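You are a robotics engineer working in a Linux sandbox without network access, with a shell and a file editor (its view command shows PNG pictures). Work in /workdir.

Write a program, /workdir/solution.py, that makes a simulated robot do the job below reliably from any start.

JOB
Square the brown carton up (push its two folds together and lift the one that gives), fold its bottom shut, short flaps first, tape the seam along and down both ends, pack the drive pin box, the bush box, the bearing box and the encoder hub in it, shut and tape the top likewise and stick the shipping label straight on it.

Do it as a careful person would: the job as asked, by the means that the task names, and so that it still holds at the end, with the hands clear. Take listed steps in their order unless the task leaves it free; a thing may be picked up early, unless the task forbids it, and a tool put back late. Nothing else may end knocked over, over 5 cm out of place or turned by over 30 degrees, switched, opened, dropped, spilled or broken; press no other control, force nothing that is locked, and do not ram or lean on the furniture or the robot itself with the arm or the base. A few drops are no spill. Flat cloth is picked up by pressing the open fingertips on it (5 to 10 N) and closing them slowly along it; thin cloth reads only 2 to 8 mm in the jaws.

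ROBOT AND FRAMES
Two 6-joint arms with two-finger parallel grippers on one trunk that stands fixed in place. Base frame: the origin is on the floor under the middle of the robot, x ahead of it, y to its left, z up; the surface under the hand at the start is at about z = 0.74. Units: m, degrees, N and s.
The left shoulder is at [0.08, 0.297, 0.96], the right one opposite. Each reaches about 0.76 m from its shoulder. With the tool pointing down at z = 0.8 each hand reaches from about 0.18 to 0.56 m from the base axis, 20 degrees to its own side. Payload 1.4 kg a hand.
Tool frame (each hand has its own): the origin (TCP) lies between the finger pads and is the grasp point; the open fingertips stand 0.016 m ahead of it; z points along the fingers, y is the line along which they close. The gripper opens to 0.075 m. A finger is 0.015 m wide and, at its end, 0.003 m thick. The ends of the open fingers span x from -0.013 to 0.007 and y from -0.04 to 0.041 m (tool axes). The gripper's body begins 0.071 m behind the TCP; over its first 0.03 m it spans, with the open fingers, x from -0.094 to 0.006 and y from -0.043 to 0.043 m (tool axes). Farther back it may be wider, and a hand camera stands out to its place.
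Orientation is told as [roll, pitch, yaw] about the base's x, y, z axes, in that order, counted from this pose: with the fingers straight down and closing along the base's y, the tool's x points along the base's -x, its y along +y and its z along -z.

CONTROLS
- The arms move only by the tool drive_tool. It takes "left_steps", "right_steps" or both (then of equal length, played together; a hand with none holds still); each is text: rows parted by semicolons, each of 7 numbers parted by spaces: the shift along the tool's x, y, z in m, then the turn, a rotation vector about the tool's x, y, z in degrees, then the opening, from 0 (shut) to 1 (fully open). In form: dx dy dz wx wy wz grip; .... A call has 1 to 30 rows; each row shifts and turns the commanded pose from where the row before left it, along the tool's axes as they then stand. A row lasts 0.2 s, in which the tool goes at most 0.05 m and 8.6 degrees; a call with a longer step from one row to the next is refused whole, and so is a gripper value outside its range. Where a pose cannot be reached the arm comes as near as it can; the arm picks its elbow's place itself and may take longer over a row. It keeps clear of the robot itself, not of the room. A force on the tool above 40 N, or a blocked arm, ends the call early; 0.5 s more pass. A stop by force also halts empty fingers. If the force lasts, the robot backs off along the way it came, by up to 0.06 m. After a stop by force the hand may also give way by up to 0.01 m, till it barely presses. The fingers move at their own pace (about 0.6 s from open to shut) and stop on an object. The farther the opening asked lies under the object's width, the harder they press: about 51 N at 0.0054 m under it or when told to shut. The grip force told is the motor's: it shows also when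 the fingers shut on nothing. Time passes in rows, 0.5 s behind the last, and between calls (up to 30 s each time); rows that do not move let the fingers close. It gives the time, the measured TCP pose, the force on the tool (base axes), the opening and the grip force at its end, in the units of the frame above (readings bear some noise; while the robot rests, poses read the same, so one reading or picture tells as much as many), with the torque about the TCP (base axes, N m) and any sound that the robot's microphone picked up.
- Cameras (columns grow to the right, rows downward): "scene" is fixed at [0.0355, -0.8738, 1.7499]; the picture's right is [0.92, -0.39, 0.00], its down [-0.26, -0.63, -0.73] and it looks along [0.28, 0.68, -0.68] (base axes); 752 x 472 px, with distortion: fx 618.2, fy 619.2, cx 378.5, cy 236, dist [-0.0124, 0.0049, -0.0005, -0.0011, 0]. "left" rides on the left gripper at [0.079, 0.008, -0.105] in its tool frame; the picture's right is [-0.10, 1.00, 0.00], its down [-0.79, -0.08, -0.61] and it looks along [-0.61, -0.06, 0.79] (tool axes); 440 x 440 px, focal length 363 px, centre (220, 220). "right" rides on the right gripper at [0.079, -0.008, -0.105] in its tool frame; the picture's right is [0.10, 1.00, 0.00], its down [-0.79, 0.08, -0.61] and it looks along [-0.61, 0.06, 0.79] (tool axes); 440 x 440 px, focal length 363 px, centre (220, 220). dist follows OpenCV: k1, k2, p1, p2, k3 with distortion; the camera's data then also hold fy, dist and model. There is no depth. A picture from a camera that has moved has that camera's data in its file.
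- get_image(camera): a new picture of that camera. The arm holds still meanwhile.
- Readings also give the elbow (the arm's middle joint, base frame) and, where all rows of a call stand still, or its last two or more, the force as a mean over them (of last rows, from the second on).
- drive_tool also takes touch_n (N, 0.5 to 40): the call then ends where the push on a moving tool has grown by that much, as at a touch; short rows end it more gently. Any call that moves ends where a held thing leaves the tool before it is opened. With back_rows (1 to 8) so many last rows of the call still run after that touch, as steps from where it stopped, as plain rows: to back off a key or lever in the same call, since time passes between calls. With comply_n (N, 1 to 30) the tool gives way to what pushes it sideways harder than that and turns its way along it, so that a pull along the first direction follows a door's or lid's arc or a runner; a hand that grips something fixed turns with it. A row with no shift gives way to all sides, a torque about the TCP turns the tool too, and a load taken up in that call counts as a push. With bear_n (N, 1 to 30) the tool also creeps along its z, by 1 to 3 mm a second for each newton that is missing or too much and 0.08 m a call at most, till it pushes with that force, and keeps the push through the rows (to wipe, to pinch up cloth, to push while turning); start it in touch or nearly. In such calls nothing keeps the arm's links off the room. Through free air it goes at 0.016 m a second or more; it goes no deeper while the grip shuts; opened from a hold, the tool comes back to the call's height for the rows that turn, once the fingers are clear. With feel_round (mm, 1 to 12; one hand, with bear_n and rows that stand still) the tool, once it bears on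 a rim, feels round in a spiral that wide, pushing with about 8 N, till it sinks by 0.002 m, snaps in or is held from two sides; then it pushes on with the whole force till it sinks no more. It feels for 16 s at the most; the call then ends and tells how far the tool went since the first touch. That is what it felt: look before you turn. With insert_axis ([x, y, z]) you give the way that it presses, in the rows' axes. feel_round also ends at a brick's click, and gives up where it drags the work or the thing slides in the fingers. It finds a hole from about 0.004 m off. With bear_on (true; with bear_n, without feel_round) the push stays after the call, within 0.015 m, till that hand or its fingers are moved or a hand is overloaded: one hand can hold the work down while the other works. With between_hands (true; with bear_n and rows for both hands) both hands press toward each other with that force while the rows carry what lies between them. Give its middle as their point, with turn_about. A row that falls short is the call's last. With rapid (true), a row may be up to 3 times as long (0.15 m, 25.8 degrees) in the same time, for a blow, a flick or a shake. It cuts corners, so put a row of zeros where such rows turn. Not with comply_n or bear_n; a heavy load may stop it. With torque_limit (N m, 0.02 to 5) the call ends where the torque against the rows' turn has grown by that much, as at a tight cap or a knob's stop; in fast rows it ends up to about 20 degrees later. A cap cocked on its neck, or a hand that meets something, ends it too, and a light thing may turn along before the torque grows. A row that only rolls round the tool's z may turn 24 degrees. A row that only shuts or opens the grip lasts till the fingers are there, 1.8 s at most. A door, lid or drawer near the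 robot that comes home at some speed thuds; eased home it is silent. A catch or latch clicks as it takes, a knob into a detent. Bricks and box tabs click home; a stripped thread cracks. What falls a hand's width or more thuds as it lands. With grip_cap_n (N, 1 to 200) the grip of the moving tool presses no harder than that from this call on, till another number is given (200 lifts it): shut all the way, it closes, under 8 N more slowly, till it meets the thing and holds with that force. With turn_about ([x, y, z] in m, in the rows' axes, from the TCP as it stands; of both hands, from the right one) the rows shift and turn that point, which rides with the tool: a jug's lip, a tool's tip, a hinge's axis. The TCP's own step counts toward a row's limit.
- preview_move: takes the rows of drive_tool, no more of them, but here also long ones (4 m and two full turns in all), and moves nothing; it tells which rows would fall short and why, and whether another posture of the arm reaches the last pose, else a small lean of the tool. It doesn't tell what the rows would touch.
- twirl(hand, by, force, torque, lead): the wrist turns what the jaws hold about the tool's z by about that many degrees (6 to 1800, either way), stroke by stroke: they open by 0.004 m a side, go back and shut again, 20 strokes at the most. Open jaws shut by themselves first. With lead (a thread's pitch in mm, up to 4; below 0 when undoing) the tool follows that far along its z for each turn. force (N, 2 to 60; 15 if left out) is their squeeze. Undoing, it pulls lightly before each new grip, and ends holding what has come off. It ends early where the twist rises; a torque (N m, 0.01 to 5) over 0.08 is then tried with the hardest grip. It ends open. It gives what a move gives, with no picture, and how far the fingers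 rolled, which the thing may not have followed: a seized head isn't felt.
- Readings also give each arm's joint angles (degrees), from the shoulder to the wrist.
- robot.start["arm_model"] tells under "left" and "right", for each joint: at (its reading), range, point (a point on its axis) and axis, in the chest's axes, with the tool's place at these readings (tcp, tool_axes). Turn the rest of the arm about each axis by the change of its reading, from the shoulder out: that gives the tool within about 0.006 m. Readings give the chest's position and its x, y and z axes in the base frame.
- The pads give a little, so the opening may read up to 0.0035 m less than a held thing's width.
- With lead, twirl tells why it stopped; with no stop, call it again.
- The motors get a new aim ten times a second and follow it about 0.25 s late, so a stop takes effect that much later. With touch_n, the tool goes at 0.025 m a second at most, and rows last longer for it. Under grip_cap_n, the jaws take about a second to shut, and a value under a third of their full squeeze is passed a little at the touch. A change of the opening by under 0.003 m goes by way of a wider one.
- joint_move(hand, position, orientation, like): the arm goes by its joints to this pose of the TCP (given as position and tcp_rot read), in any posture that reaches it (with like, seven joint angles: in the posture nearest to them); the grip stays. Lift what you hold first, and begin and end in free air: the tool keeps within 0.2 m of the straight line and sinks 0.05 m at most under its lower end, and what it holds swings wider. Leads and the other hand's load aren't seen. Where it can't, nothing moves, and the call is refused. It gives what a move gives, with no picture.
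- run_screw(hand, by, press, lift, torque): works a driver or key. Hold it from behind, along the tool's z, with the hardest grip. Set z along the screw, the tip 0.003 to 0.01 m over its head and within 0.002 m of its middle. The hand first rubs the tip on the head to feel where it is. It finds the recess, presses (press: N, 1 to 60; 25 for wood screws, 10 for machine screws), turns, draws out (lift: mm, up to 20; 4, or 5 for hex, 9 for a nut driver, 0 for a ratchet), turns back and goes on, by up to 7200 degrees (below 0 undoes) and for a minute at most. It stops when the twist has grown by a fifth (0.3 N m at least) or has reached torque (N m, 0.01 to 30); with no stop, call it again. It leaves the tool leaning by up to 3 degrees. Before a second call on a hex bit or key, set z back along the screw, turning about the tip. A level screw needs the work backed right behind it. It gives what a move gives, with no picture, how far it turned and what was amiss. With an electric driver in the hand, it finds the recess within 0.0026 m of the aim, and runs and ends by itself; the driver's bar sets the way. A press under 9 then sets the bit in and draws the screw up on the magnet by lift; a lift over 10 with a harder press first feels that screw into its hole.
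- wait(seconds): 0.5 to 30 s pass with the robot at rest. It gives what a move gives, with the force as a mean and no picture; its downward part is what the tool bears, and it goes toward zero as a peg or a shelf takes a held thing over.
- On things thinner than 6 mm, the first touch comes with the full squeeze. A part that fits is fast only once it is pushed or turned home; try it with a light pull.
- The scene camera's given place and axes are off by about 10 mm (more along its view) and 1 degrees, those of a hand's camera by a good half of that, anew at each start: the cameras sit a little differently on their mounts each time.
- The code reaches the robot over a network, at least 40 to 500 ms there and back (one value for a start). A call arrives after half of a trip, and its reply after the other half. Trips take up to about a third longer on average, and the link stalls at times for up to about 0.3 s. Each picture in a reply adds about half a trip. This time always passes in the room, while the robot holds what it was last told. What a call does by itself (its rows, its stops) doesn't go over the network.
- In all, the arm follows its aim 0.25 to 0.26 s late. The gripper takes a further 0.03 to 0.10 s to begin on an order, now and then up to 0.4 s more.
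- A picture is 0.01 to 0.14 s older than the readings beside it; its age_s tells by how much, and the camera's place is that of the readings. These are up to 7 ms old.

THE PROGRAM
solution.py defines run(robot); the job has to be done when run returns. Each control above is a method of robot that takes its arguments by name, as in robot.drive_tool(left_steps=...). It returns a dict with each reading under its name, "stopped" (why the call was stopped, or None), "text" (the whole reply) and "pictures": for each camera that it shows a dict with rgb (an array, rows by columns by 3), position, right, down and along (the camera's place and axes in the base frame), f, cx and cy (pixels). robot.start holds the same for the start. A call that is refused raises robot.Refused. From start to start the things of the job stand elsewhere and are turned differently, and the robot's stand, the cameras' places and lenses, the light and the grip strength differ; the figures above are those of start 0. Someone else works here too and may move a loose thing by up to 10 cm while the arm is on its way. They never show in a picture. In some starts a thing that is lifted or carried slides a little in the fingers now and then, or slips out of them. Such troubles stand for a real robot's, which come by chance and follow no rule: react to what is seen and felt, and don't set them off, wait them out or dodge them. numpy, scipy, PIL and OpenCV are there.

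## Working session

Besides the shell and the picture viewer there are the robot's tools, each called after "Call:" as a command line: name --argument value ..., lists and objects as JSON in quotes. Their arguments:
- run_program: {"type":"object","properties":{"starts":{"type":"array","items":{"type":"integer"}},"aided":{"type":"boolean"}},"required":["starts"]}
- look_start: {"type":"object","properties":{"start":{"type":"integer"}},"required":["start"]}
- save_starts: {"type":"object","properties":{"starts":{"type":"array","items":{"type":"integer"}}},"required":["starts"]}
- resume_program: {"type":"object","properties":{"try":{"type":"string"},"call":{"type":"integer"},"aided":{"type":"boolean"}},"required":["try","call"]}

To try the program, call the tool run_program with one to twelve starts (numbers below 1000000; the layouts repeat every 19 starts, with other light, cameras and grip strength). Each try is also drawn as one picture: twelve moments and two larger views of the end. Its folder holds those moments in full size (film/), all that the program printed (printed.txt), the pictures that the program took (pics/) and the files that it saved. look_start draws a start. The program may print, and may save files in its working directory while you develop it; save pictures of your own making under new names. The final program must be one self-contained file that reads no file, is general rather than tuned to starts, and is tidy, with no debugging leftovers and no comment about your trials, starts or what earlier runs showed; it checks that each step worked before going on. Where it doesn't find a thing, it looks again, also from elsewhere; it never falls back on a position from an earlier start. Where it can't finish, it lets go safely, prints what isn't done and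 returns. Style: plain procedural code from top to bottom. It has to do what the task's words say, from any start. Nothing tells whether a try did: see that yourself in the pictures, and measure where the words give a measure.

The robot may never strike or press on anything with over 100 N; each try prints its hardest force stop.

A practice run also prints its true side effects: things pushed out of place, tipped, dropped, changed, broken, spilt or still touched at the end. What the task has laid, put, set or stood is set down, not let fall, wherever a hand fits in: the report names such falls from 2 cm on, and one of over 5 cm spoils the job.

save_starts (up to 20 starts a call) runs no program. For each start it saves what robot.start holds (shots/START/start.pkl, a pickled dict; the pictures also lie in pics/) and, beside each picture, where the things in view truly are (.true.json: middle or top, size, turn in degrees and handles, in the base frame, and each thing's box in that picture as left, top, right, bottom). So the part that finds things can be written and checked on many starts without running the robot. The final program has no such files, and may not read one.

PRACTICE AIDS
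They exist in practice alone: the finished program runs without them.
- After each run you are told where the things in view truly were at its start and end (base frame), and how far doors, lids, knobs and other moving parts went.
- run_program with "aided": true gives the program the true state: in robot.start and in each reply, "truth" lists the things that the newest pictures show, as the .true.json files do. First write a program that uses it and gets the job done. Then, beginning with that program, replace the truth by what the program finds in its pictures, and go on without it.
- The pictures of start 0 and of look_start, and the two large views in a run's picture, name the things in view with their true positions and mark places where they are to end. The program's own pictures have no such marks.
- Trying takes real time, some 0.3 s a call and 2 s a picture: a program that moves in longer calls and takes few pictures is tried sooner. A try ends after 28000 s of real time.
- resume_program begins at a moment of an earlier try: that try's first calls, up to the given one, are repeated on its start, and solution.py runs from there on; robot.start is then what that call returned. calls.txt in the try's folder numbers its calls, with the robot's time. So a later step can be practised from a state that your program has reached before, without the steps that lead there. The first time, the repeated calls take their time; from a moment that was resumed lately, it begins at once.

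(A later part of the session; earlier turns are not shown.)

```bash
cd /workdir; cat dev/a_arm.py dev/b_room.py
```

```text
import numpy as np
import cv2
from scipy.spatial.distance import cdist
from scipy.spatial.transform import Rotation

HANDS = ('left', 'right')
X, Y, Z = np.eye(3)
TABLE = 0.74
S = {}


class Failed(Exception):
    pass


def check(holds, trouble):
    if not holds and S['rehearsal'] is None:
        raise Failed(trouble)


# ---------------------------------------------------------------- geometry

def rx(a):
    c, s = np.cos(np.radians(a)), np.sin(np.radians(a))
    return np.array([[1, 0, 0], [0, c, -s], [0, s, c]])


def ry(a):
    c, s = np.cos(np.radians(a)), np.sin(np.radians(a))
    return np.array([[c, 0, s], [0, 1, 0], [-s, 0, c]])


def rz(a):
    c, s = np.cos(np.radians(a)), np.sin(np.radians(a))
    return np.array([[c, -s, 0], [s, c, 0], [0, 0, 1]])


def vec(*v):
    return np.array(v, float)


def norm(v):
    return float(np.linalg.norm(v))


def unit(v):
    return np.asarray(v, float) / norm(v)


def cross(a, b):
    return np.array([a[1] * b[2] - a[2] * b[1], a[2] * b[0] - a[0] * b[2], a[0] * b[1] - a[1] * b[0]])


def wrap(a, period=360):
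    return (a + period / 2) % period - period / 2


def turn(v):
    """Rotation matrix of a rotation vector in degrees."""
    return cv2.Rodrigues(np.radians(np.asarray(v, float)))[0]


def turn_of(R):
    return Rotation.from_matrix(R).as_rotvec(degrees=True)


def frame(z, x=None, y=None):
    z = unit(z)
    if x is None:
        x = cross(y, z)
    x = unit(x - z * np.dot(x, z))
    return np.column_stack([x, cross(z, x), z])


def rpy(roll, pitch, yaw):
    return rz(yaw) @ ry(pitch) @ rx(roll) @ np.diag([-1.0, 1, -1])


def between(a, b, t):
    return a[0] + (b[0] - a[0]) * t, a[1] @ turn(turn_of(a[1].T @ b[1]) * t)


# ---------------------------------------------------------------- arm model
# The left arm is worked out as the mirror image of the right one.

LIMITS = np.array([[-148, 173], [-88, 118], [25, 175], [-88, 88], [2, 178], [-118, 118]], float)
SIDE = {'left': np.diag([1.0, -1, 1]), 'right': np.eye(3)}
ROOT = vec(0.06, -0.3, 0.96)
FLANGE = np.array([[0, 0, 1.0], [0, 1, 0], [-1, 0, 0]])
# What calibration finds: the zero errors of the joints, the shift and tilt of each arm's foot, each camera's mount.
ZERO, FOOT, MOUNT = {}, {}, {}
FLEX = vec(0, 0.03, 0.02, 0.43, 0.58, 0.61)     # degrees per N m, beyond the motors
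PLAY = vec(0, 0.09, 0, 0.12, 0.13, 0.18)        # degrees
SOFT = vec(0.1, 0.1, 0.2, 4.6, 5.7, 5.7)        # degrees per N m, of the servos


def set_errors(h, e):
    """e: joint zeros (degrees), shift (mm) and tilt of the foot, shift and turn of the camera."""
    s = SIDE[h][1, 1]
    ZERO[h] = e[:6]
    FOOT[h] = e[6:9] / 1000, rx(e[9]) @ ry(e[10])
    MOUNT[h] = (vec(0.079, -0.008 * s, -0.105) + e[11:14] / 1000,
                frame(vec(-0.609, 0.06 * s, 0.791), x=vec(0.097 * s, 0.995, 0)) @ turn(e[14:17]))


def chain(q):
    """Tool pose, and origins and axes of the joints, of the right arm."""
    R1 = rz(q[0])
    p2 = ROOT + 0.02 * R1[:, 0]
    p3 = p2 + R1 @ ry(q[1])[:, 2] * 0.264
    p4 = p3 + R1 @ ry(q[1] + q[2] - 90) @ vec(0.245, 0, 0.06)
    R4 = R1 @ ry(q[1] + q[2] + q[3] - 90)
    p5 = p4 + 0.074 * R4[:, 0]
    R6 = R4 @ rz(90 - q[4]) @ rx(q[5])
    origins = np.array([ROOT, p2, p3, p4, p5, p5])
    axes = np.array([Z, R1[:, 1], R1[:, 1], R1[:, 1], -R4[:, 2], R6[:, 0]])
    return p5 + R6 @ vec(0.1663, 0, -0.044), R6 @ FLANGE, origins, axes


def solve(p, R):
    """Joint angles of the right arm for a tool pose, or None."""
    w = p - R @ vec(0.044, 0, 0.1663) - ROOT
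    q1 = np.degrees(np.arctan2(w[1], w[0]))
    Q = rz(-q1) @ R @ FLANGE.T
    swing = np.degrees(np.arcsin(np.clip(Q[1, 0], -1, 1)))
    pitch = np.arctan2(-Q[2, 0], Q[0, 0])
    rest = rz(-swing) @ ry(-np.degrees(pitch)) @ Q
    r, z = np.hypot(w[0], w[1]) - 0.02 - 0.074 * np.cos(pitch), w[2] + 0.074 * np.sin(pitch)
    upper, fore = 0.264, np.hypot(0.245, 0.06)
    c = (r * r + z * z - upper ** 2 - fore ** 2) / (2 * upper * fore)
    if abs(c) > 1:
        return None
    bend = np.arccos(c)
    q2 = np.degrees(np.arctan2(r, z) - np.arctan2(fore * np.sin(bend), upper + fore * c))
    q3 = np.degrees(bend + np.arctan2(0.06, 0.245))
    return vec(q1, q2, q3, np.degrees(pitch) - q2 - q3 + 90, 90 - swing,
               np.degrees(np.arctan2(rest[2, 1], rest[1, 1])))


def mirror(h, p, R):
    return SIDE[h] @ p, SIDE[h] @ R @ SIDE[h]


def fk(h, q):
    """True tool pose for true joint angles."""
    p, R = chain(q)[:2]
    shift, tilt = FOOT[h]
    return mirror(h, ROOT + shift + tilt @ (p - ROOT), tilt @ R)


def ik(h, p, R):
    p, R = mirror(h, p, R)
    shift, tilt = FOOT[h]
    return solve(ROOT + tilt.T @ (p - ROOT - shift), tilt.T @ R)


def margin(h, p, R):
    """Degrees that the joints keep from their limits at a pose."""
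    q = ik(h, p, R)
    if q is None:
        return -99.0
    q = q - ZERO[h]
    return min((q - LIMITS[:, 0]).min(), (LIMITS[:, 1] - q).min())


def torques(h, q, force=None, at=None):
    """Joint torques from the arm's own weight, and from its load and an outer force at a tool point."""
    p, R, origins, axes = chain(q)

    def of(F, P):
        return (np.cross(P - origins, F) * axes).sum(1)

    masses = ((1.24, origins[1:3].mean(0), 2), (0.85, origins[2:4].mean(0), 3),
              (0.46, origins[4] - 0.055 * axes[4], 4), (0.35, origins[4], 5), (0.6, p + R @ vec(-0.04, 0, -0.1), 6))
    own = sum(of(-9.81 * m * Z, c) * (np.arange(6) < n) for m, c, n in masses)
    weight, centre = S['load'][h]
    load = of(-weight * Z, p + R @ SIDE[h] @ centre)
    return own, load, 0 * load if force is None else of(SIDE[h] @ force, p + R @ SIDE[h] @ at)


def slack(torque):
    return FLEX * torque + PLAY * np.tanh(torque / 0.05)


def reading(h):
    return np.array(S['reply'][h + '_position'], float), rpy(*S['reply'][h + '_tcp_rot'])


def joints(h):
    q = solve(*mirror(h, *reading(h)))
    told = np.array(S['reply'][h + '_joint angles'])[[0, 1, 3, 4, 5, 6]]
    return told if q is None or np.abs(q - told).max() > 3 else q


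def bent_joints(h):
    """Joint angles with what the links yield under the present load."""
    q = joints(h)
    own, load, _ = torques(h, q)
    sent = solve(*mirror(h, *S['sent'][h]))
    if sent is not None:
        give = (q - sent)[3:]
        bent = np.sign(give) * np.maximum(np.abs(give) - 0.5, 0) / SOFT[3:]
        load[3:] = np.where(np.abs(bent - load[3:]) < 0.2, load[3:], bent)
    return q + slack(own + load)


def pose(h):
    """Where the tool truly is."""
    return fk(h, bent_joints(h) + ZERO[h])


def point(h, at):
    p, R = pose(h)
    return p + R @ at


def order(h, p, R, push=None, at=None):
    """The command that brings the tool truly to a pose while its point 'at' pushes with a force."""
    q = ik(h, p, R)
    if q is None:
        raise Failed('a pose is out of reach of the %s arm' % h)
    own, load, outer = torques(h, q, None if push is None else -push, at)
    return mirror(h, *chain(q - ZERO[h] - slack(own + load + outer) - SOFT * (load + outer))[:2])


# ---------------------------------------------------------------- moving

def begin(robot):
    S.update(robot=robot, reply=robot.start, rehearsal=None, room={}, load={}, held={}, holding={}, grasp={})
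    for h in HANDS:
        set_errors(h, np.zeros(17))
        bear(h, None)
    S['sent'] = {h: reading(h) for h in HANDS}
    S['goal'] = {h: pose(h) for h in HANDS}
    S['grip'] = {h: min(1.0, gap(h) / 0.075) for h in HANDS}


def bear(h, name, weight=0.0, centre=0 * Z, balls=np.zeros((0, 4))):
    """Notes what a hand holds: its weight, its middle and its bulk in the tool's axes."""
    S['holding'][h], S['load'][h], S['held'][h] = name, (weight, centre), balls


def gap(h):
    return S['reply'][h + '_finger_gap']


def resync(h):
    """After a stop, give the arm an absolute command again: the pose where it stands."""
    S['sent'][h] = reading(h)
    S['goal'][h] = pose(h)
    r = S['reply']
    try:
        S['reply'] = S['robot'].joint_move(hand=h, position=list(r[h + '_position']), like=list(r[h + '_joint angles']),
                                           orientation=list(r[h + '_tcp_rot']))
    except S['robot'].Refused as e:
        print(e)


def drive(paths, grips=None, step=0.04, swing=7.0, hold=0):
    """Lead the hands through equally many waypoints (p, R) or (p, R, push, at)."""
    grips = {h: (grips or {}).get(h, S['grip'][h]) for h in paths}
    if S['rehearsal'] is not None:
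        return imagine(paths, grips)
    last = {h: S['sent'][h] for h in paths}
    rows = {h: [] for h in paths}
    for points in zip(*paths.values()):
        aim = {h: order(h, *w) for h, w in zip(paths, points)}
        n = int(max(max(norm(aim[h][0] - last[h][0]) / step, norm(turn_of(last[h][1].T @ aim[h][1])) / swing)
                    for h in paths)) + 1
        for h in paths:
            rows[h] += [between(last[h], aim[h], (i + 1) / n) for i in range(n)]
        last = aim
    for h in paths:
        rows[h] += [last[h]] * hold
    for first in range(0, len(rows[h]), 30):
        text = {}
        for h in paths:
            lines = []
            for p, R in rows[h][first:first + 30]:
                p0, R0 = S['sent'][h]
                lines.append('%.6f %.6f %.6f %.4f %.4f %.4f %.4f' % (*(R0.T @ (p - p0)), *turn_of(R0.T @ R), grips[h]))
                S['sent'][h] = p, R
            text[h + '_steps'] = '; '.join(lines)
            S['grip'][h] = grips[h]
        S['reply'] = S['robot'].drive_tool(**text)
        if S['reply']['stopped'] or 'short' in S['reply']['text']:
            trouble = S['reply']['stopped'] or 'a move fell short'
            for h in HANDS:
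                resync(h)
            raise Failed(trouble)
    for h in paths:
        S['goal'][h] = paths[h][-1][:2]


def go(left=None, right=None, grips=None, **options):
    """Straight move of one or both hands."""
    aim = {h: w for h, w in zip(HANDS, (left, right)) if w is not None}
    drive({h: [w] for h, w in aim.items()}, grips, **options)


def both(path_of, **options):
    drive({h: path_of(h) for h in HANDS}, **options)


def tip(P, R, at, push=None):
    """The waypoint at which a point of the tool is at P."""
    return P - R @ at, R, push, at


def shifted(w, by):
    return w[0] + by, w[1]


def grip(h, opening):
    S['grip'][h] = opening
    if S['rehearsal'] is None:
        S['reply'] = S['robot'].drive_tool(**{h + '_steps': '0 0 0 0 0 0 %.4f' % opening})


def pause(seconds=0.5):
    S['reply'] = S['robot'].wait(seconds=seconds)


# ---------------------------------------------------------------- keeping clear
# Arms and what they hold are sets of balls (x, y, z, radius); the room is a set of boxes (middle, axes, half sizes).

FINGER = np.array([(0.005, 0.003, 0.015), (0.005, 0.006, 0), (0.005, 0.009, -0.015), (0.005, 0.016, -0.03),
                   (0.005, 0.023, -0.045), (0.005, 0.03, -0.06), (-0.01, 0.003, 0.015), (-0.021, 0.005, 0.003),
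                   (-0.032, 0.007, -0.01), (-0.044, 0.01, -0.023), (-0.055, 0.013, -0.035), (-0.078, 0.018, -0.052),
                   (-0.1, 0.022, -0.062), (-0.05, 0.03, -0.065)])
PALM = np.array([(x, y, -0.083, 0.013) for x in (-0.088, -0.065, -0.04, -0.01) for y in (-0.033, 0, 0.033)]
                + [(-0.044, 0, z, 0.031) for z in (-0.11, -0.13, -0.15, -0.17, -0.185)]
                + [(x, 0, -0.125, 0.009) for x in (0, 0.02, 0.04, 0.06)] + [(0.086, 0, -0.118, 0.02)])
TRUNK = (vec(0, 0, 0.87), np.eye(3), vec(0.125, 0.4, 0.027))
OTHER = {'left': 'right', 'right': 'left'}


def moved(balls, p, R):
    return np.column_stack([balls[:, :3] @ R.T + p, balls[:, 3]])


def body(h, q, opening):
    """Balls of the hand with its load, and of the arm from the wrist back to the shoulder."""
    jaw = np.vstack([FINGER, FINGER * (1, 0, 1)]) + 0.0375 * opening * Y
    jaws = np.column_stack([np.vstack([jaw, jaw * (1, -1, 1)]), np.full(2 * len(jaw), 0.001)])
    p, R, (_, p2, p3, p4, p5, _), axes = chain(q)
    elbow = p3 + 0.06 * rz(q[0]) @ ry(q[1] + q[2] - 90)[:, 2]
    arm = [(*(p5 - 0.065 * axes[4]), 0.04), (*((p4 + p5) / 2 - 0.04 * axes[4]), 0.035), (*p4, 0.038), (*p3, 0.05)]
    arm += [(*(p4 + t * (elbow - p4)), 0.035) for t in (0.15, 0.32, 0.49, 0.66, 0.83, 1)]
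    arm += [(*(p2 + t * (p3 - p2)), 0.04) for t in (0.8, 0.6, 0.4, 0.2, 0)] + [(*(p2 - 0.04 * Z), 0.045)]
    shift, tilt = FOOT[h]
    foot = SIDE[h] @ (ROOT + shift - tilt @ ROOT), SIDE[h] @ tilt
    tool = foot[0] + foot[1] @ p, foot[1] @ R @ SIDE[h]
    return moved(np.vstack([jaws, PALM, S['held'][h]]), *tool), moved(np.array(arm), *foot)


def box_gap(balls, boxes):
    if not boxes:
        return 1.0
    middle, axes, half = (np.array(part) for part in zip(*boxes))
    d = np.abs((balls[:, :3] - middle[:, None]) @ axes) - half[:, None]
    return (np.linalg.norm(np.maximum(d, 0), axis=2) + np.minimum(d.max(axis=2), 0) - balls[:, 3]).min()


def ball_gap(a, b):
    return (cdist(a[:, :3], b[:, :3]) - a[:, 3:] - b[:, 3]).min()


def obstacles(*but):
    return [box for name, boxes in S['room'].items() if name not in but for box in boxes]


def other_arm(h):
    o = OTHER[h]
    return np.vstack(body(o, joints(o) + ZERO[o], S['grip'][o]))


def own_gap(hand, arm):
    return min(box_gap(np.vstack([hand, arm[:3]]), [TRUNK]), ball_gap(hand, arm[10:]))


def clearance(h, q, opening, boxes, other):
    hand, arm = body(h, q, opening)
    front = np.vstack([hand, arm[:10]])
    stretch = (chain(q)[2][4] - ROOT) @ rz(q[0])[:, 0]
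    return min(box_gap(front, boxes), own_gap(hand, arm), (front[:, 2] - front[:, 3]).min() - TABLE,
               ball_gap(front, other) - 0.012, stretch - 0.06)


def route(h, goal, opening):
    """Joint angles along a free way to a pose."""
    start, end = ik(h, *S['goal'][h]), ik(h, *goal[:2])
    if end is None:
        raise Failed('a pose is out of reach of the %s arm' % h)
    boxes, other = obstacles(), other_arm(h)
    ends = [clearance(h, q, opening, boxes, other) for q in (start, end)]
    steps = np.arange(1, 24)
    wanted = np.minimum(0.03, np.minimum(ends[0] + 0.003 * steps, ends[1] + 0.003 * steps[::-1]) - 0.004)

    def judge(vias):
        corners = np.array([start, *vias, end])
        length = np.cumsum([0, *np.abs(np.diff(corners, axis=0)).max(axis=1) + 0.01])
        way = np.column_stack([np.interp(steps / 24 * length[-1], length, joint) for joint in corners.T])
        gaps = np.array([clearance(h, q, opening, boxes, other) for q in way])
        lack = np.maximum(wanted - gaps, 0)
        return lack.sum() + 5e-5 * length[-1], lack.max(), gaps.min(), corners

    chance = np.random.default_rng(0)
    best = judge([start + (end - start) * t for t in (1 / 3, 2 / 3)])
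    for attempt in range(400):
        if best[1] < 0.002 + 0.004 * (attempt // 100):
            break
        spread = chance.choice([4, 10, 25])
        vias = best[3][1:3] + spread * (chance.normal(size=(2, 6)) * chance.integers(0, 2, (2, 1)) + chance.normal(size=6) / 2)
        best = min(best, judge(np.clip(vias, LIMITS[:, 0] + 6, LIMITS[:, 1] - 6)), key=lambda b: b[0])
    if best[2] < min(0.004, *ends) - 0.006:
        raise Failed('no free way for the %s arm' % h)
    return [a + (b - a) * t for a, b in zip(best[3], best[3][1:])
            for t in np.linspace(0, 1, int(np.abs(b - a).max() / 5) + 2)[1:]]


def travel(left=None, right=None, opening=None):
    """Take the hands, one after the other, through free air to these poses."""
    for h, goal in zip(HANDS, (left, right)):
        if goal is not None:
            wide = S['grip'][h] if opening is None else opening
            way = [goal] if S['rehearsal'] is not None else [fk(h, q) for q in route(h, goal, max(wide, S['grip'][h]))]
            drive({h: way}, {h: wide}, step=0.049, swing=8.5)


def imagine(paths, grips):
    """Stands in for a move during a rehearsal: notes how much play the arms keep, and what room they take."""
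    for h, path in paths.items():
        for w in path:
            free = margin(h, *w[:2])
            if free < 0:
                raise Failed('out of reach')
            hand, arm = body(h, ik(h, *w[:2]), grips[h])
            room, o = own_gap(hand, arm), OTHER[h]
            if S['holding'][h]:
                room = min(room, ball_gap(hand, np.vstack(body(o, ik(o, *S['goal'][o]), S['grip'][o]))) - 0.005)
            S['rehearsal'].append((min(free / 10, room / 0.012), np.vstack([hand, arm[:10]])))
        S['goal'][h], S['grip'][h] = path[-1][:2], grips[h]


def rehearse(action, *arguments):
    """Goes through an action without moving. Gives its ease (1 is ample play, 0 none) and the balls that the arms sweep."""
    kept = {key: dict(S[key]) for key in ('goal', 'grip', 'load', 'held', 'holding', 'grasp')}
    S['rehearsal'] = record = [(1, np.array([[0, 0, 9.0, 0]]))]
    try:
        action(*arguments)
    except Failed:
        record.append((-9, record[0][1]))
    S.update(kept, rehearsal=None)
    return min(r[0] for r in record), np.vstack([r[1] for r in record])


def ease(boxes, action, *arguments):
    play, balls = rehearse(action, *arguments)
    return play if play < 0 else min(play, box_gap(balls, boxes) / 0.012)


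def choose(options, rate):
    """Of some (drawback, option) pairs, the option whose ease outweighs its drawback most. None if none will do."""
    best, chosen = -9, None
    for drawback, option in sorted(options, key=lambda pair: pair[0]):
        if 1 - drawback <= best:
            break
        mark = rate(option)
        if mark > 0.2 and min(mark, 1) - drawback > best:
            best, chosen = min(mark, 1) - drawback, option
    return chosen
```

```bash
cd /workdir; cat dev/d_see.py
```

```text
# ---------------------------------------------------------------- seeing
# Colours are told by log(red / green) and log(green / blue), counted from those of the table.

SHADES = [('table', 0, 0), ('table', -0.05, 0.045), ('brown', 0.41, 0.18), ('brown', 0.5, 0.3), ('orange', 0.62, 0.55),
          ('orange', 0.62, 0.85), ('red', 0.85, -0.08), ('red', 1.4, 0), ('blue', 0, -0.55), ('blue', -0.4, -0.75),
          ('green', -0.3, 0.27), ('grey', 0.21, -0.17), ('grey', 0.21, -0.05)]
COLOURS = ['table', 'brown', 'orange', 'red', 'blue', 'green', 'grey', 'dark', 'hand']
TIPS = np.array([(0.0056, -0.039, 0.0166), (0.0056, 0.039, 0.0166)])
CUBE = np.array([(x, y, z) for x in (-1, 1) for y in (-1, 1) for z in (-1, 1)])


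def camera(view):
    """Place and axes (right, down, along) of the camera that took a view."""
    h = view['hand']
    p, R = fk(h, view['joints'] + ZERO[h])
    return p + R @ MOUNT[h][0], R @ MOUNT[h][1]


def to_pixels(view, points, eye, axes):
    c = (points - eye) @ axes
    return c[..., :2] / np.maximum(c[..., 2:], 0.01) * view['f'] + view['centre']


def project(view, points):
    return to_pixels(view, points, *camera(view))


def rays(view, pixels):
    return np.column_stack([(pixels - view['centre']) / view['f'], np.ones(len(pixels))])


def on_level(view, pixels, z):
    """Where the rays through these pixels meet a level plane."""
    eye, axes = camera(view)
    d = rays(view, pixels) @ axes.T
    return eye + d * (z - eye[2]) / np.minimum(d[:, 2:], -0.05)


def fill(image, pixels, value, rim=0):
    hull = cv2.convexHull(np.clip(pixels, -3000, 3000).round().astype(np.int32))
    cv2.fillConvexPoly(image, hull, value)
    if rim:
        cv2.polylines(image, [hull], True, value, 2 * rim)


def chroma(view):
    smooth = cv2.GaussianBlur(view['rgb'].astype(np.float32), (0, 0), 0.8)
    logs = np.log(smooth + 6)
    return logs[..., 0] - logs[..., 1], logs[..., 1] - logs[..., 2], smooth.max(axis=2)


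def table_colour(views):
    """The table is what these views show most of among the greenish colours."""
    a, b, light = np.stack([chroma(v) for v in views], axis=1)[:, :, ::4, ::4].reshape(3, -1)
    green = (b - a > 0.2) & (b - a < 0.7) & (light > 50)
    if green.sum() < 2000:
        raise Failed('the table is not to be seen')
    green &= np.abs(a - np.percentile(a[green], 15)) < 0.12
    return [np.median(c[green]) for c in (a, b, light)]


def sort_colours(view):
    """Gives each pixel of a view its colour's number, and its brightness against the table's."""
    a, b, light = chroma(view)
    a0, b0, usual = S['table'][view['hand']]
    table = (np.hypot(a - a0, b - b0) < 0.08) & (light > 50)
    view['light'] = light / (np.median(light[table]) if table.sum() > 2000 else usual)
    nearest = np.argmin([(a - a0 - sa) ** 2 + (b - b0 - sb) ** 2 for _, sa, sb in SHADES], axis=0)
    colour = np.array([COLOURS.index(s[0]) for s in SHADES], np.uint8)[nearest]
    colour[view['light'] < np.where(colour == COLOURS.index('grey'), 0.6, 0.3)] = COLOURS.index('dark')
    jaw = np.vstack([FINGER, FINGER * (1, 0, 1)]) + view['gap'] / 2 * Y
    for part in (jaw, jaw * (1, -1, 1), CUBE * (0.056, 0.09, 0.012) + (-0.044, 0, -0.078)):
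        fill(colour, to_pixels(view, part, *MOUNT[view['hand']]), COLOURS.index('hand'), 5)
    view.update(colour=colour, outlines={})


def mask(view, colour):
    if colour == 'white':
        return mask(view, 'grey') & (view['light'] > 1.15)
    return view['colour'] == COLOURS.index(colour)


def sample(image, pixels, how=cv2.INTER_LINEAR):
    return cv2.remap(image, np.asarray(pixels, np.float32), None, how, borderMode=cv2.BORDER_REPLICATE)


def outline(view, colour):
    """Points (u, v, and the outward normal) where a colour borders on the table; for white, also on what is dark."""
    if colour not in view['outlines']:
        outside = mask(view, 'table')
        if colour == 'white':
            outside |= (view['light'] < 1) & ~mask(view, 'hand')
        inside = cv2.morphologyEx(mask(view, colour).astype(np.uint8), cv2.MORPH_OPEN, np.ones((3, 3)))
        contours = cv2.findContours(inside, cv2.RETR_EXTERNAL, cv2.CHAIN_APPROX_NONE)[0]
        p = np.vstack([np.zeros((1, 2))] + [c[::4, 0] for c in contours if len(c) > 30])
        soft = cv2.GaussianBlur(inside.astype(np.float32), (0, 0), 2.5)
        n = -sample(np.dstack(np.gradient(soft)[::-1]), p[None])[0]
        n = n / (np.linalg.norm(n, axis=1, keepdims=True) + 1e-9)
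        along = p[:, None] + np.arange(-3, 6)[:, None] * n[:, None]
        good = sample(outside.astype(np.uint8), along[:, -2:], cv2.INTER_NEAREST).all(axis=1)
        good &= (along > 2).all(axis=(1, 2)) & (along < len(inside) - 3).all(axis=(1, 2))
        profile = sample(view['rgb'].astype(np.float32), along)
        if colour == 'white':
            profile = profile.mean(axis=2, keepdims=True)
        else:
            profile = profile - profile.mean(axis=2, keepdims=True)
        step = profile[:, :1] - profile[:, -1:]
        share = np.clip(((profile - profile[:, -1:]) * step).sum(2) / ((step ** 2).sum(2) + 1e-6), 0, 1)
        view['outlines'][colour] = np.hstack([p + (share.sum(1)[:, None] - 3.5) * n, n])[good]
    return view['outlines'][colour]


def silhouette(view, pieces):
    """Points (u, v, normal) round a set of convex pieces as a view shows them, and the two corners that each lies between."""
    eye, axes = camera(view)
    found, hulls, first = [np.zeros((0, 7))], [], 0
    for k, piece in enumerate(pieces):
        if ((piece - eye) @ axes[:, 2]).min() > 0.02:
            uv = to_pixels(view, piece, eye, axes)
            a = cv2.convexHull(uv.astype(np.float32), returnPoints=False)[:, 0]
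            b = np.roll(a, -1)
            length = np.linalg.norm(uv[b] - uv[a], axis=1) + 1e-9
            normal = (uv[b] - uv[a])[:, ::-1] * (1, -1) / length[:, None]
            count = np.clip(length / 4, 1, 200).astype(int)
            i = np.repeat(np.arange(len(a)), count)
            t = (np.arange(len(i)) - np.repeat(np.cumsum(count) - count, count) + 0.5) / count[i]
            found.append(np.column_stack([uv[a[i]] + t[:, None] * (uv[b] - uv[a])[i], normal[i], first + a[i], first + b[i], 0 * i + k]))
            hulls.append((k, normal, (uv[a] * normal).sum(1)))
        first += len(piece)
    found = np.vstack(found)
    found = found[(np.abs(found[:, :2] - view['centre']) < 300).all(axis=1)]
    for k, normal, reach in hulls:
        found = found[(found[:, 6] == k) | ((found[:, :2] @ normal.T - reach).max(axis=1) > -0.5)]
    return found


def pair_up(view, shape, reach):
    """For the seen outline points within reach of a shape's: their rays, and the numbers of the corners of their edge."""
    pairs, first = [np.zeros((0, 5))], 0
    for colour, pieces in shape.items():
        seen = outline(view, colour)
        model = silhouette(view, pieces) if len(seen) else []
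        if len(model):
            d = cdist(seen[:, :2], model[:, :2]) + 1000 * (seen[:, 2:] @ model[:, 2:4].T < 0.8)
            pairs.append(np.hstack([rays(view, seen[:, :2]), first + model[d.argmin(axis=1), 4:6]])[d.min(axis=1) < reach])
        first += sum(len(piece) for piece in pieces)
    return np.vstack(pairs)


def misses(view, eye, axes, shape, pairs):
    """Pixels by which paired outline points miss their edges."""
    corners = (np.vstack([piece for pieces in shape.values() for piece in pieces]) - eye) @ axes
    lines = np.cross(corners[pairs[:, 3].astype(int)], corners[pairs[:, 4].astype(int)])
    return view['f'] * (lines * pairs[:, :3]).sum(1) / (np.hypot(lines[:, 0], lines[:, 1]) + 1e-12)


def improve(residuals, x, guess, spread, scale):
    """One robust Gauss-Newton step; 'guess' and 'spread' tell what was known before."""
    r = residuals(x)
    J = np.column_stack([(residuals(x + 1e-3 * d) - r) / 1e-3 for d in np.diag(spread)])
    w = 1 / (1 + (r / scale) ** 2) / (4 + scale ** 2)
    return x - spread * np.linalg.solve((J.T * w) @ J + np.eye(len(x)), (J.T * w) @ r + (x - guess) / spread)


def block(middle, axes, half):
    return middle + CUBE * half @ axes.T


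def drum(middle, axes, radius, half):
    a = np.radians(np.arange(0, 360, 15))
    return middle + np.array([(radius * np.cos(t), radius * np.sin(t), z) for t in a for z in (-half, half)]) @ axes.T


def find_tips(h, views):
    """Pixels of the two open fingertips."""
    bright = cv2.resize(np.max([v['light'] for v in views], axis=0), None, fx=4, fy=4)
    seen = []
    for u, v in to_pixels(views[0], TIPS, *MOUNT[h]):
        left, top = max(0, int(4 * (u - 60))), int(4 * (v - 60))
        patch = bright[top:top + 560, left:left + 480]
        dark = patch < (np.percentile(patch, 5) + np.percentile(patch[:200], 30)) / 2
        _, parts, stats, _ = cv2.connectedComponentsWithStats(dark.astype(np.uint8))
        rows, columns = np.nonzero(parts == 1 + stats[1:, cv2.CC_STAT_AREA].argmax())
        seen.append(vec(left + columns[rows < rows.min() + 12].mean() + 0.5, top + rows.min()) / 4 - 0.5)
    return np.array(seen)


def look(h):
    pause()
    picture = S['robot'].get_image(camera=h)['pictures'][h]
    view = dict(hand=h, rgb=np.asarray(picture['rgb']), f=picture['f'], centre=vec(picture['cx'], picture['cy']) - 0.5,
                gap=gap(h), joints=bent_joints(h))
    if h in S['table']:
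        sort_colours(view)
    return view


def fit(views, shape_at, guess, spread, reaches=(40, 20, 10, 5, 3)):
    """The numbers for which a shape lies best on the outlines seen."""
    x, cameras = guess, [camera(v) for v in views]
    for reach in reaches:
        pairs = [pair_up(v, shape_at(x), reach) for v in views]

        def residuals(y):
            shape = shape_at(y)
            return np.concatenate([misses(v, *c, shape, p) for v, c, p in zip(views, cameras, pairs)])

        x = improve(residuals, x, guess, spread, reach / 4)
    return x


def agreement(views, shape):
    """How many points of a shape's outline the views bear out (in the direction with the fewest), and how many they gainsay."""
    good = bad = 0
    for view in views:
        normals = [np.zeros((1, 2))]
        for colour, pieces in shape.items():
            s = silhouette(view, pieces)
            s = s[(np.abs(s[:, :2] - view['centre']) < 212).all(axis=1)]
            (u0, v0), (u1, v1) = ((s[:, :2] + d * s[:, 2:4]).round().astype(int).T for d in (-4, 4))
            own, table = mask(view, colour), mask(view, 'table')
            normals.append(s[own[v0, u0] & ~own[v1, u1] & ~mask(view, 'hand')[v1, u1], 2:4])
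            bad += (table[v0, u0] | own[v0, u0] & own[v1, u1]).sum()
        normals = np.vstack(normals)
        good += 2 * np.linalg.eigvalsh(normals.T @ normals)[0]
    return good, bad


CELL = 0.005
GRID = np.stack(np.meshgrid(np.arange(0.05, 1.0, CELL), np.arange(-0.95, 0.7, CELL)), axis=2)


def from_above(views, colour, z):
    """For each cell of the grid at a height, the share of the views that show a colour there."""
    shown, seen = 0, 0.01
    for view in views:
        pixels = project(view, np.dstack([GRID, np.full(GRID.shape[:2], z)]))
        free = sample(mask(view, 'hand').astype(np.float32), pixels) < 0.5
        free &= (np.abs(pixels - view['centre']) < 218).all(axis=2)
        shown, seen = shown + free * sample(mask(view, colour).astype(np.float32), pixels), seen + free
    return (shown / (seen + 0.3)).astype(np.float32)


def table_top(views):
    """The outline of the table top."""
    top = cv2.morphologyEx((from_above(views, 'table', TABLE) > 0.4).astype(np.uint8), cv2.MORPH_OPEN, np.ones((7, 7)))
    return cv2.convexHull(GRID[top > 0].astype(np.float32))


def likely_places(views, shape_at, yaws, count=3):
    """The places (x, y, yaw) where the views, taken from above, look most like a shape."""
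    maps, scores, within_table = {}, [], np.zeros(GRID.shape[:2], np.float32)
    fill(within_table, (S['table top'][:, 0] - GRID[0, 0]) / CELL, 1)
    for yaw in yaws:
        score = 0
        for colour, pieces in shape_at(vec(0, 0, yaw)).items():
            corners = np.vstack(pieces)
            if colour not in maps:
                level = corners[:, 2].mean() if np.ptp(corners[:, 2]) < 0.08 else TABLE
                maps[colour] = [within_table * from_above(views, c, level) for c in (colour, 'table')]
            own, table = maps[colour]
            half = int(np.abs(corners[:, :2]).max() / CELL) + 8
            inner = np.zeros((2 * half + 1,) * 2, np.uint8)
            fill(inner, corners[:, :2] / CELL + half, 1)
            ring = cv2.dilate(inner, np.ones((13, 13))) - cv2.dilate(inner, np.ones((5, 5)))
            within = cv2.filter2D(own - 0.2 * table, -1, inner / inner.sum())
            score = score + within * (1 + cv2.filter2D(table - own, -1, ring / ring.sum()))
        scores.append(score)
    best, places = np.max(scores, axis=0), []
    for _ in range(count):
        cell = np.unravel_index(best.argmax(), best.shape)
        places.append(vec(*GRID[cell], yaws[np.argmax([s[cell] for s in scores])]))
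        best[np.linalg.norm(GRID - GRID[cell], axis=2) < 0.04] = -9
    return places
```

```bash
cd /workdir; cat dev/e_things.py dev/f_hold.py
```

```text
# ---------------------------------------------------------------- the things
# A thing's place is (x, y, yaw); its shape is a set of convex pieces for each of its colours.
# The opened carton's place goes on with the angle between its walls and those of its eight flaps.

PARTS = {'drive pin box': ('green', vec(0.075, 0.042, 0.03)), 'bush box': ('red', vec(0.075, 0.05, 0.03)),
         'bearing box': ('blue', vec(0.052, 0.052, 0.02)), 'encoder hub': ('grey', vec(0.054, 0.054, 0.026))}
BULK = {'flat carton': [(0, -0.085, 0.137, 0.205, 0.014)],                 # middle, half sizes, height
        'lying carton': [(0, 0, 0.14, 0.138, 0.175)], 'standing carton': [(0, 0, 0.092, 0.128, 0.19)],
        'tape gun': [(-0.088, -0.017, 0.064, 0.01, 0.045), (0.037, 0.01, 0.05, 0.05, 0.058), (0.117, -0.035, 0.04, 0.025, 0.055)],
        'label': [(0.026, 0, 0.059, 0.06, 0.075), (-0.045, 0, 0.012, 0.038, 0.076)],
        'leaflet': [(0.016 * i, 0, 0.097 - 0.016 * i, 0.21, 0.066 * (i + 1)) for i in range(4)],
        **{name: [(0, 0, size[0] / 2, size[1] / 2, size[2])] for name, (_, size) in PARTS.items()}}
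YAWS = {'flat carton': range(-50, 51, 10), 'carton': range(-30, 61, 15), 'tape gun': range(-180, 180, 12),
        'label': range(-60, 61, 15), 'leaflet': range(-20, 21, 10), 'drive pin box': range(0, 180, 20),
        'bush box': range(0, 180, 20), 'bearing box': range(0, 90, 15), 'encoder hub': [0]}
LOOSE = vec(0.03, 0.03, 20)
LYING, INVERTED, LYING_SHUT, UPRIGHT = 90, 180, 270, 360      # how far the carton is tipped from upright
BOTTOM, TOP = slice(4, 8), slice(8, 12)                       # its flaps in its place: left, right and the long ones
RIM = {INVERTED: TABLE + 0.188, UPRIGHT: TABLE + 0.105}


def placed(at, z=0.0):
    return vec(at[0], at[1], TABLE + z), rz(at[2])


def on(at, relative, z=0.0):
    """A pose given from a thing's place."""
    o, C = placed(at, z)
    return o + C @ relative[0], C @ relative[1]


def flat_shape(at):
    """The flat carton's place is the middle of the long wall that lies on the table."""
    o, C = placed(at)
    pieces = []
    for y0, z0, y1, z1 in ((0.12, 0, -0.12, 0), (-0.12, 0, -0.29, 0.0065), (0.12, 0.004, -0.05, 0.0105), (-0.05, 0.0105, -0.29, 0.0105)):
        for reach, inset in ((0.0505, 0), (0.1367 if z0 == z1 else 0.133, 0.0035)):
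            pieces.append(o + np.array([(x, y, z + t) for x in (-reach, reach) for t in (0, 0.0035)
                                        for y, z in ((y0 - inset, z0), (y1 + inset, z1))]) @ C.T)
    return {'brown': pieces}


def carton_frame(at, tipped):
    """The middle between the carton's walls, and its axes: y along the seam, z toward its top."""
    o, C = placed(at, RIM[tipped] - TABLE - 0.0505 if tipped in RIM else 0.088)
    return o, C @ ry(tipped)


def carton_shape(at):
    slant = rz(90 - at[3]) @ X
    walls = [(s * 0.12 * Y, slant, 0.085, s * cross(Z, slant), 0.083) for s in (1, -1)]
    walls += [(s * 0.085 * slant, Y, 0.12, s * X, 0.086) for s in (1, -1)]
    pieces = [np.array([m + 0.0037 * out + s * half * t + z * Z for m, t, half, out, _ in walls
                        for s in (-1, 1) for z in (-0.0505, 0.0505)])]
    for end, angles in ((-Z, at[BOTTOM]), (Z, at[TOP])):
        for (m, t, half, out, length), a in zip(walls, np.radians(angles)):
            if a < 1.5:
                root = m + 0.0505 * end + 0.003 * (out * np.cos(a) + end * np.sin(a))
                pieces.append(np.array([root + s * (half - 0.0035) * t + r * (end * np.cos(a) - out * np.sin(a))
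                                        for s in (-1, 1) for r in (0, length)]))
    o, C = carton_frame(at, S['tipped'])
    if S['tipped'] not in RIM:
        o = o - 0.085 * (1 - slant[0]) * Z
    return {'brown': [o + piece @ C.T for piece in pieces]}


def gun_shape(o, G):
    return {'orange': [drum(o + G @ vec(0.037, 0.0098, 0.001), G, 0.0535, 0.0245)],
            'red': [block(o + G @ vec(-0.088, -0.017, 0), G, (0.0635, 0.01, 0.0155))]}


def shape_of(name, at):
    if name == 'flat carton':
        return flat_shape(at)
    if name == 'carton':
        return carton_shape(np.concatenate([at, S['at'][name][len(at):]]))
    if name == 'tape gun':
        return gun_shape(*placed(at, 0.029))
    if name == 'label':
        return {'white': [block(*placed(at, 0.075), (0.0572, 0.0383, 0.0001))]}
    if name == 'leaflet':
        o, C = placed(at)
        return {'grey': [o + np.array([(x, y, z) for x, z in ((-0.0965, 0), (0.03, 0.265), (0.0965, 0)) for y in (-0.21, 0.21)]) @ C.T]}
    colour, size = PARTS[name]
    if name == 'encoder hub':
        return {colour: [drum(*placed(at, 0.004), 0.027, 0.004), drum(*placed(at, 0.013), 0.0125, 0.013)]}
    return {colour: [block(*placed(at, size[2] / 2), size / 2)]}


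def boxes_of(name, at):
    o, C = placed(at)
    if name == 'carton':
        corners = (np.vstack(shape_of(name, at)['brown']) - o) @ C
        return [(o + C @ (corners.max(axis=0) + corners.min(axis=0)) / 2, C, np.ptp(corners, axis=0) / 2)]
    return [(o + C @ vec(x, y, height / 2), C, vec(a, b, height / 2)) for x, y, a, b, height in BULK[name]]


def stuffing(boxes):
    """Balls that fill these boxes."""
    balls = []
    for middle, axes, half in boxes:
        r = min(half.min(), max(0.012, half.max() / 6))
        inner = np.stack(np.meshgrid(*(np.linspace(r - s, s - r, int(s / r + 0.9)) for s in half)), axis=3).reshape(-1, 3)
        balls.append(np.column_stack([middle + inner @ axes.T, np.full(len(inner), r)]))
    return np.vstack(balls)


def inland(p):
    """How far a point lies inside the table's edge."""
    return cv2.pointPolygonTest(S['table top'], (float(p[0]), float(p[1])), True)


def note(name, at):
    S['at'][name] = np.array(at, float)
    S['room'][name] = boxes_of(name, at)


def forget(name):
    S['room'].pop(name, None)


# ---------------------------------------------------------------- finding

SURVEY = {'right': [(38, -6, 86, 68, 76, 91), (47, -9, 151, -8, 78, 93), (-55, 2, 153, 24, 23, 101), (-28, 37, 72, 76, 106, 27),
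                    (11, 15, 129, 21, 154, -40), (30, 36, 104, 74, 155, -88), (46, 15, 103, 54, 77, -93),
                    (13, 7, 113, 65, 74, -67), (-42, 17, 115, 66, 56, -1)],
          'left': [(50, 15, 85, 62, 82, 47), (41, -2, 148, -9, 60, 89), (21, 14, 126, 5, 69, 89), (17, 45, 80, 58, 21, 104),
                   (-24, 17, 136, 69, 29, 95), (-35, 13, 132, 68, 26, 36), (52, -5, 85, 69, 101, -61),
                   (26, 26, 92, 57, 82, -101), (64, 4, 136, 59, 139, -45), (15, -18, 108, 76, 90, 0)]}
HOME = {'left': (vec(0.3, 0.38, 0.98), rpy(0, -10, 20)), 'right': (vec(0.3, -0.5, 0.98), rpy(0, -10, -20))}
ERROR_SPREAD = vec(1, 1.5, 1.5, 2.5, 2.5, 2.5, 12, 10, 8, 1.5, 1.5, 6, 6, 6, 0.6, 0.6, 0.6)


def rest(*hands):
    for h in hands:
        if norm(S['goal'][h][0] - HOME[h][0]) > 0.03:
            travel(**{h: HOME[h]}, opening=None if S['holding'][h] else 1)


def viewpoint(h, target, distance, side):
    """A free pose in which a hand's camera sees a point beyond the fingers, as nearly as may be from a given side."""
    aim = frame(MOUNT[h][1] @ vec(0, -0.25, 1), x=X)
    now, options = ik(h, *S['goal'][h]), []
    for off, azimuth in [(0, 0)] + [(off, a) for off in (12, 24, 40, 55) for a in range(0, 360, 45)]:
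        d = frame(side, x=vec(1, 0.03, 0.01)) @ rz(azimuth) @ ry(off) @ Z
        for spin in range(0, 360, 20):
            R = frame(-d, x=vec(0.03, 1, 0.01)) @ rz(spin) @ aim.T
            p = target + distance * d - R @ MOUNT[h][0]
            if d[2] > 0.35 and margin(h, p, R) > 8:
                options.append((off + 0.12 * np.abs(ik(h, p, R) - now).max(), p, R))
    boxes, other = obstacles(), other_arm(h)
    for _, p, R in sorted(options, key=lambda o: o[0]):
        if clearance(h, ik(h, p, R), 1, boxes, other) > 0.025:
            return p, R
    raise Failed('the %s hand finds no place to look from' % h)


def look_at(h, target, distance, side):
    travel(**{h: viewpoint(h, target, distance, side)}, opening=None if S['holding'][h] else 1)
    return look(h)


def sweep(side):
    """Views of the whole table from above."""
    views = []
    for h, ys in (('left', (0.33, 0.18, 0.03, -0.1)), ('right', (-0.1, -0.28, -0.46, -0.64))):
        rest(OTHER[h])
        for y, x in zip(np.repeat(ys, 2), (0.3, 0.52, 0.52, 0.3) * 2):
            try:
                views.append(look_at(h, vec(x, y, TABLE), 0.36, side))
            except Failed as trouble:
                print(trouble)
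    return views


def locate(name, views):
    """Fits a thing to these views, first near its last place, then anywhere. True if they bear it out."""
    def shape_at(at):
        return shape_of(name, at)

    def tried(at, reaches):
        at = np.concatenate([at, S['at'].get(name, at)[len(at):]])
        spread = LOOSE if len(at) == 3 else np.concatenate([LOOSE, [S['leaning']], np.where(at[4:] < 60, 5, 0.001)])
        at = fit(views, shape_at, at, spread, reaches)
        good, bad = agreement(views, shape_at(at))
        return good - (0.3 if name in ('leaflet', 'drive pin box') else 2) * bad, at

    mark, at = tried(S['at'][name], (40, 25, 15, 8, 4, 3)) if name in S['at'] else (0, None)
    if mark < 25:
        mark, at = max((tried(at, (25, 15, 8, 4, 3)) for at in likely_places(views, shape_at, YAWS[name])), key=lambda t: t[0])
    if mark >= 25:
        note(name, at)
    return mark >= 25


def find(name):
    """Looks for a thing where it was last, from several sides, and then all over the table."""
    views, middle = [], placed(S['at'][name], 0.02)[0]
    h = 'left' if middle[1] > -0.05 else 'right'
    if norm(S['goal'][OTHER[h]][0] - middle) < 0.3:
        rest(OTHER[h])
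    for side, distance in ((Z, 0.3), (vec(-0.5, 0.4, 1), 0.36), (vec(-0.5, -0.4, 1), 0.36)):
        views.append(look_at(h, middle, distance, side))
        if locate(name, views):
            return
    if not locate(name, sweep(vec(-0.2, 0, 1))):
        raise Failed('the %s is not to be seen' % name)


def carton_views(name, turned=0):
    """The carton as each hand sees it from its own side."""
    middle, C, half = S['room'][name][0]
    views = []
    for h in HANDS:
        out = -SIDE[h][1, 1] * C[:, 1]
        if name == 'carton':
            views.append(look_at(h, vec(*middle[:2], TABLE + min(0.1, half[2])), 0.38, rz(turned) @ out + 0.8 * Z))
        else:
            views.append(look_at(h, middle + 0.11 * out, 0.36, rz(turned) @ out + 3 * Z))
    return views


def find_carton(name='carton'):
    views = []
    for turned in (0, 30, -30):
        views += carton_views(name, turned)
        if locate(name, views):
            return views
    views = sweep(vec(-0.2, 0, 1))
    if not locate(name, views):
        raise Failed('the carton is not to be seen')
    return views


def calibrate(views, places, errors, reaches):
    """Adjusts the errors of both arms and the things' places till all views agree. Gives them and the misfit in pixels."""
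    tips = {h: find_tips(h, [v for v in views if v['hand'] == h]) for h in HANDS}
    usual = [solve(vec(x, y, 0.85), rpy(0, 0, 0)) for x, y in ((0.25, -0.15), (0.45, -0.3), (0.25, -0.45))]

    def shapes(x):
        for h, e in zip(HANDS, x[:34].reshape(2, 17)):
            set_errors(h, e)
        return [shape_of(name, at) for name, at in zip(places, x[34:].reshape(-1, 3))]

    def residuals(x):
        all_shapes = shapes(x)
        r = [misses(v, *c, all_shapes[i], p) for v, found in zip(views, pairs) for c in [camera(v)] for i, p in found]
        for h in HANDS:
            r += [(to_pixels(views[0], TIPS, *MOUNT[h]) - tips[h]).ravel()] * 8
            r += [200 * (SIDE[h] @ fk(h, q + ZERO[h])[0] - chain(q)[0]) for q in usual]
        return np.concatenate(r)

    x = np.concatenate([errors, *places.values()])
    guess = np.concatenate([0 * errors, *places.values()])
    spread = np.concatenate([ERROR_SPREAD] * 2 + [LOOSE] * len(places))
    for reach in reaches:
        all_shapes = shapes(x)
        pairs = [[(i, p) for i, s in enumerate(all_shapes) for p in [pair_up(v, s, reach)] if len(p) > 4] for v in views]
        x = improve(residuals, x, guess, spread, reach / 4)
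    shapes(x)
    return x[:34], dict(zip(places, x[34:].reshape(-1, 3)))


def survey():
    """Looks at the table in many postures, calibrates arms and cameras by it, and finds all things."""
    S.update(at={}, table={}, room={'unknown': [(vec(0.45, 0, TABLE), np.eye(3), vec(0.3, 1, 0.085)),
                                                (vec(0.75, -0.28, 0.87), np.eye(3), vec(0.17, 0.38, 0.15))]})
    views = []
    for h, postures in SURVEY.items():
        rest(OTHER[h])
        for q in postures:
            travel(**{h: fk(h, vec(*q))}, opening=1)
            views.append(look(h))
        S['table'][h] = table_colour(views[-len(postures):])
    for view in views:
        sort_colours(view)
    S['table top'] = table_top(views)
    place = likely_places(views, flat_shape, YAWS['flat carton'])[0]
    errors, places = calibrate(views, {'flat carton': place}, np.zeros(34), (60, 40, 25, 15, 8, 5))
    S['table top'] = table_top(views)
    note('flat carton', places['flat carton'])
    missing = [name for name in (*PARTS, 'tape gun', 'label') if not locate(name, views)]
    errors, places = calibrate(views, S['at'], errors, (8, 5, 3, 3))
    for name, at in places.items():
        note(name, at)
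    for h in HANDS:
        S['goal'][h] = pose(h)
        good, bad = agreement([v for v in views if v['hand'] == h], flat_shape(S['at']['flat carton']))
        if good < 150 or bad > 0.12 * good:
            raise Failed('the views of the %s hand do not agree' % h)
    missing += [] if locate('leaflet', views) else ['leaflet']
    for side in (vec(-0.5, 0.3, 1), vec(-0.1, -0.4, 1)):
        views = sweep(side) if missing else views
        missing = [name for name in missing if not locate(name, views)]
    if missing:
        raise Failed('not to be seen: ' + ', '.join(missing))
    forget('unknown')


# ---------------------------------------------------------------- picking up and putting down
# A grasp is the tool's pose as seen from the place of the thing that it holds.

WIDTH = {'drive pin box': 0.042, 'bush box': 0.049, 'bearing box': 0.052, 'encoder hub': 0.025, 'tape gun': 0.021}
ROLLER = vec(0.143, -0.048, 0.029)


def part_grasp(name, yaw=0, pitch=0):
    R = rpy(0, pitch, yaw)
    return (0.021 if name == 'bearing box' else 0.028) * Z + 0.004 * R[:, 0], R


def part_grasps(name, pitches=(0, -15, 15, -30, 30, -45)):
    yaws = range(0, 360, {'bearing box': 90, 'encoder hub': 20}.get(name, 180))
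    return [(abs(pitch) / 100, part_grasp(name, yaw, pitch)) for yaw in yaws for pitch in pitches]


def gun_grasp(pitch, yaw):
    """The fingers take the handle just behind the roll, and lean toward the nose."""
    return vec(-0.053 if yaw else -0.058, -0.017, 0.023), rpy(0, -pitch, 0) @ rz(yaw)


TAPING_GRASP = gun_grasp(20, 180)


def hold(h, name, grasp):
    p, R = grasp
    weight, middle = (3.9, vec(0.022, 0.002, 0.029)) if name == 'tape gun' else (1.5, 0.013 * Z)
    bear(h, name, weight, R.T @ (middle - p), moved(stuffing(boxes_of(name, vec(0, 0, 0))), -R.T @ (p + TABLE * Z), R.T))
    S['grasp'][h] = grasp


def reach_down(h, w, opening):
    go(**{h: shifted(w, 0.09 * Z)})
    go(**{h: shifted(w, 0.035 * Z)}, grips={h: opening})
    go(**{h: w}, step=0.01)


def best_grasp(h, name, at, grasps):
    """The grasp and the opening with which a hand gets best at a thing in this place, or None."""
    boxes = obstacles(name)
    options = [(drawback + narrow, (grasp, opening)) for drawback, grasp in grasps
               for narrow, opening in ((0, 1), (0.25, (WIDTH[name] + 0.012) / 0.075))]
    return choose(options, lambda o: ease(boxes, reach_down, h, on(at, o[0]), o[1]))


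def take_hold(h, name, grasps):
    """Looks at a thing once more from just above it, and grips it."""
    for _ in range(4):
        before = S['at'][name]
        way = best_grasp(h, name, before, grasps)
        check(way is not None, 'the %s hand cannot get at the %s' % (h, name))
        travel(**{h: shifted(on(before, way[0]), 0.09 * Z)}, opening=1)
        if not locate(name, [look(h)]):
            find(name)
        elif (np.abs(S['at'][name] - before) < (0.008, 0.008, 8)).all():
            reach_down(h, on(S['at'][name], way[0]), way[1])
            grip(h, 0)
            check(abs(gap(h) - WIDTH[name]) < 0.006, 'the fingers missed the ' + name)
            hold(h, name, way[0])
            return forget(name)
    raise Failed('the %s is not to be made out from above' % name)


def lift(h, height):
    w = S['goal'][h]
    go(**{h: shifted(w, 0.03 * Z)}, step=0.015)
    go(**{h: shifted(w, height * Z)})
    check(gap(h) > 0.012, 'the %s slipped out of the fingers' % S['holding'][h])


def let_go(h, w):
    """Lowers what a hand holds till it stands, opens a little and draws back."""
    name = S['holding'][h]
    go(**{h: shifted(w, 0.015 * Z)}, step=0.03)
    go(**{h: shifted(w, 0.003 * Z)}, step=0.005)
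    check(gap(h) > 0.012, 'the %s slipped out of the fingers' % name)
    bear(h, None)
    go(**{h: w})
    grip(h, (WIDTH[name] + 0.011) / 0.075)
    go(**{h: shifted(w, 0.04 * Z)}, step=0.015)


def set_down(h, at):
    name, w = S['holding'][h], on(at, S['grasp'][h])
    let_go(h, w)
    note(name, at)
    go(**{h: shifted(w, 0.09 * Z)}, grips={h: 1})
    if not locate(name, [look(h)]):
        find(name)


def put_down(h, at):
    travel(**{h: shifted(on(at, S['grasp'][h]), 0.06 * Z)})
    set_down(h, at)


def move_part(h, name, places, suits):
    """Carries a part to the best of these (drawback, place) pairs that lies free and suits."""
    def rate(at):
        free = min(inland(at) - 0.03, box_gap(stuffing(boxes_of(name, at)), obstacles(name)) - 0.025) / 0.012
        free = free if free < 0.2 else min(free, ease(obstacles(name), reach_down, h, on(at, S['grasp'][h]), 1))
        return free if free < 0.2 else min(free, suits(at))

    take_hold(h, name, part_grasps(name))
    place = choose(places, rate)
    check(place is not None, 'no free place for the ' + name)
    lift(h, 0.06)
    put_down(h, place)


def slide_gun(grasp, start, end):
    """The gun is too long to be carried by this grasp: it stays on the table."""
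    hold('right', 'tape gun', grasp)
    way = [start + t * vec(*(end - start)[:2], wrap(end[2] - start[2])) for t in np.linspace(0, 1, 6)]
    drive({'right': [on(at, grasp, 0.002) for at in way]}, step=0.012, swing=4)


def sliding_grasps(start, end):
    grasps = [(abs(pitch - 10) / 100, gun_grasp(pitch, yaw)) for pitch in (10, 25, 40) for yaw in (0, 180)]
    return [(drawback, g) for drawback, g in grasps if rehearse(slide_gun, g, start, end)[0] > 0.4]


def shift_gun(end):
    for _ in range(3):
        if norm((S['at']['tape gun'] - end)[:2]) < 0.012 and abs(wrap(S['at']['tape gun'][2] - end[2])) < 4:
            return
        take_hold('right', 'tape gun', sliding_grasps(S['at']['tape gun'], end))
        slide_gun(S['grasp']['right'], S['at']['tape gun'], end)
        set_down('right', end)
    raise Failed('the tape gun does not stay where it is put')
```

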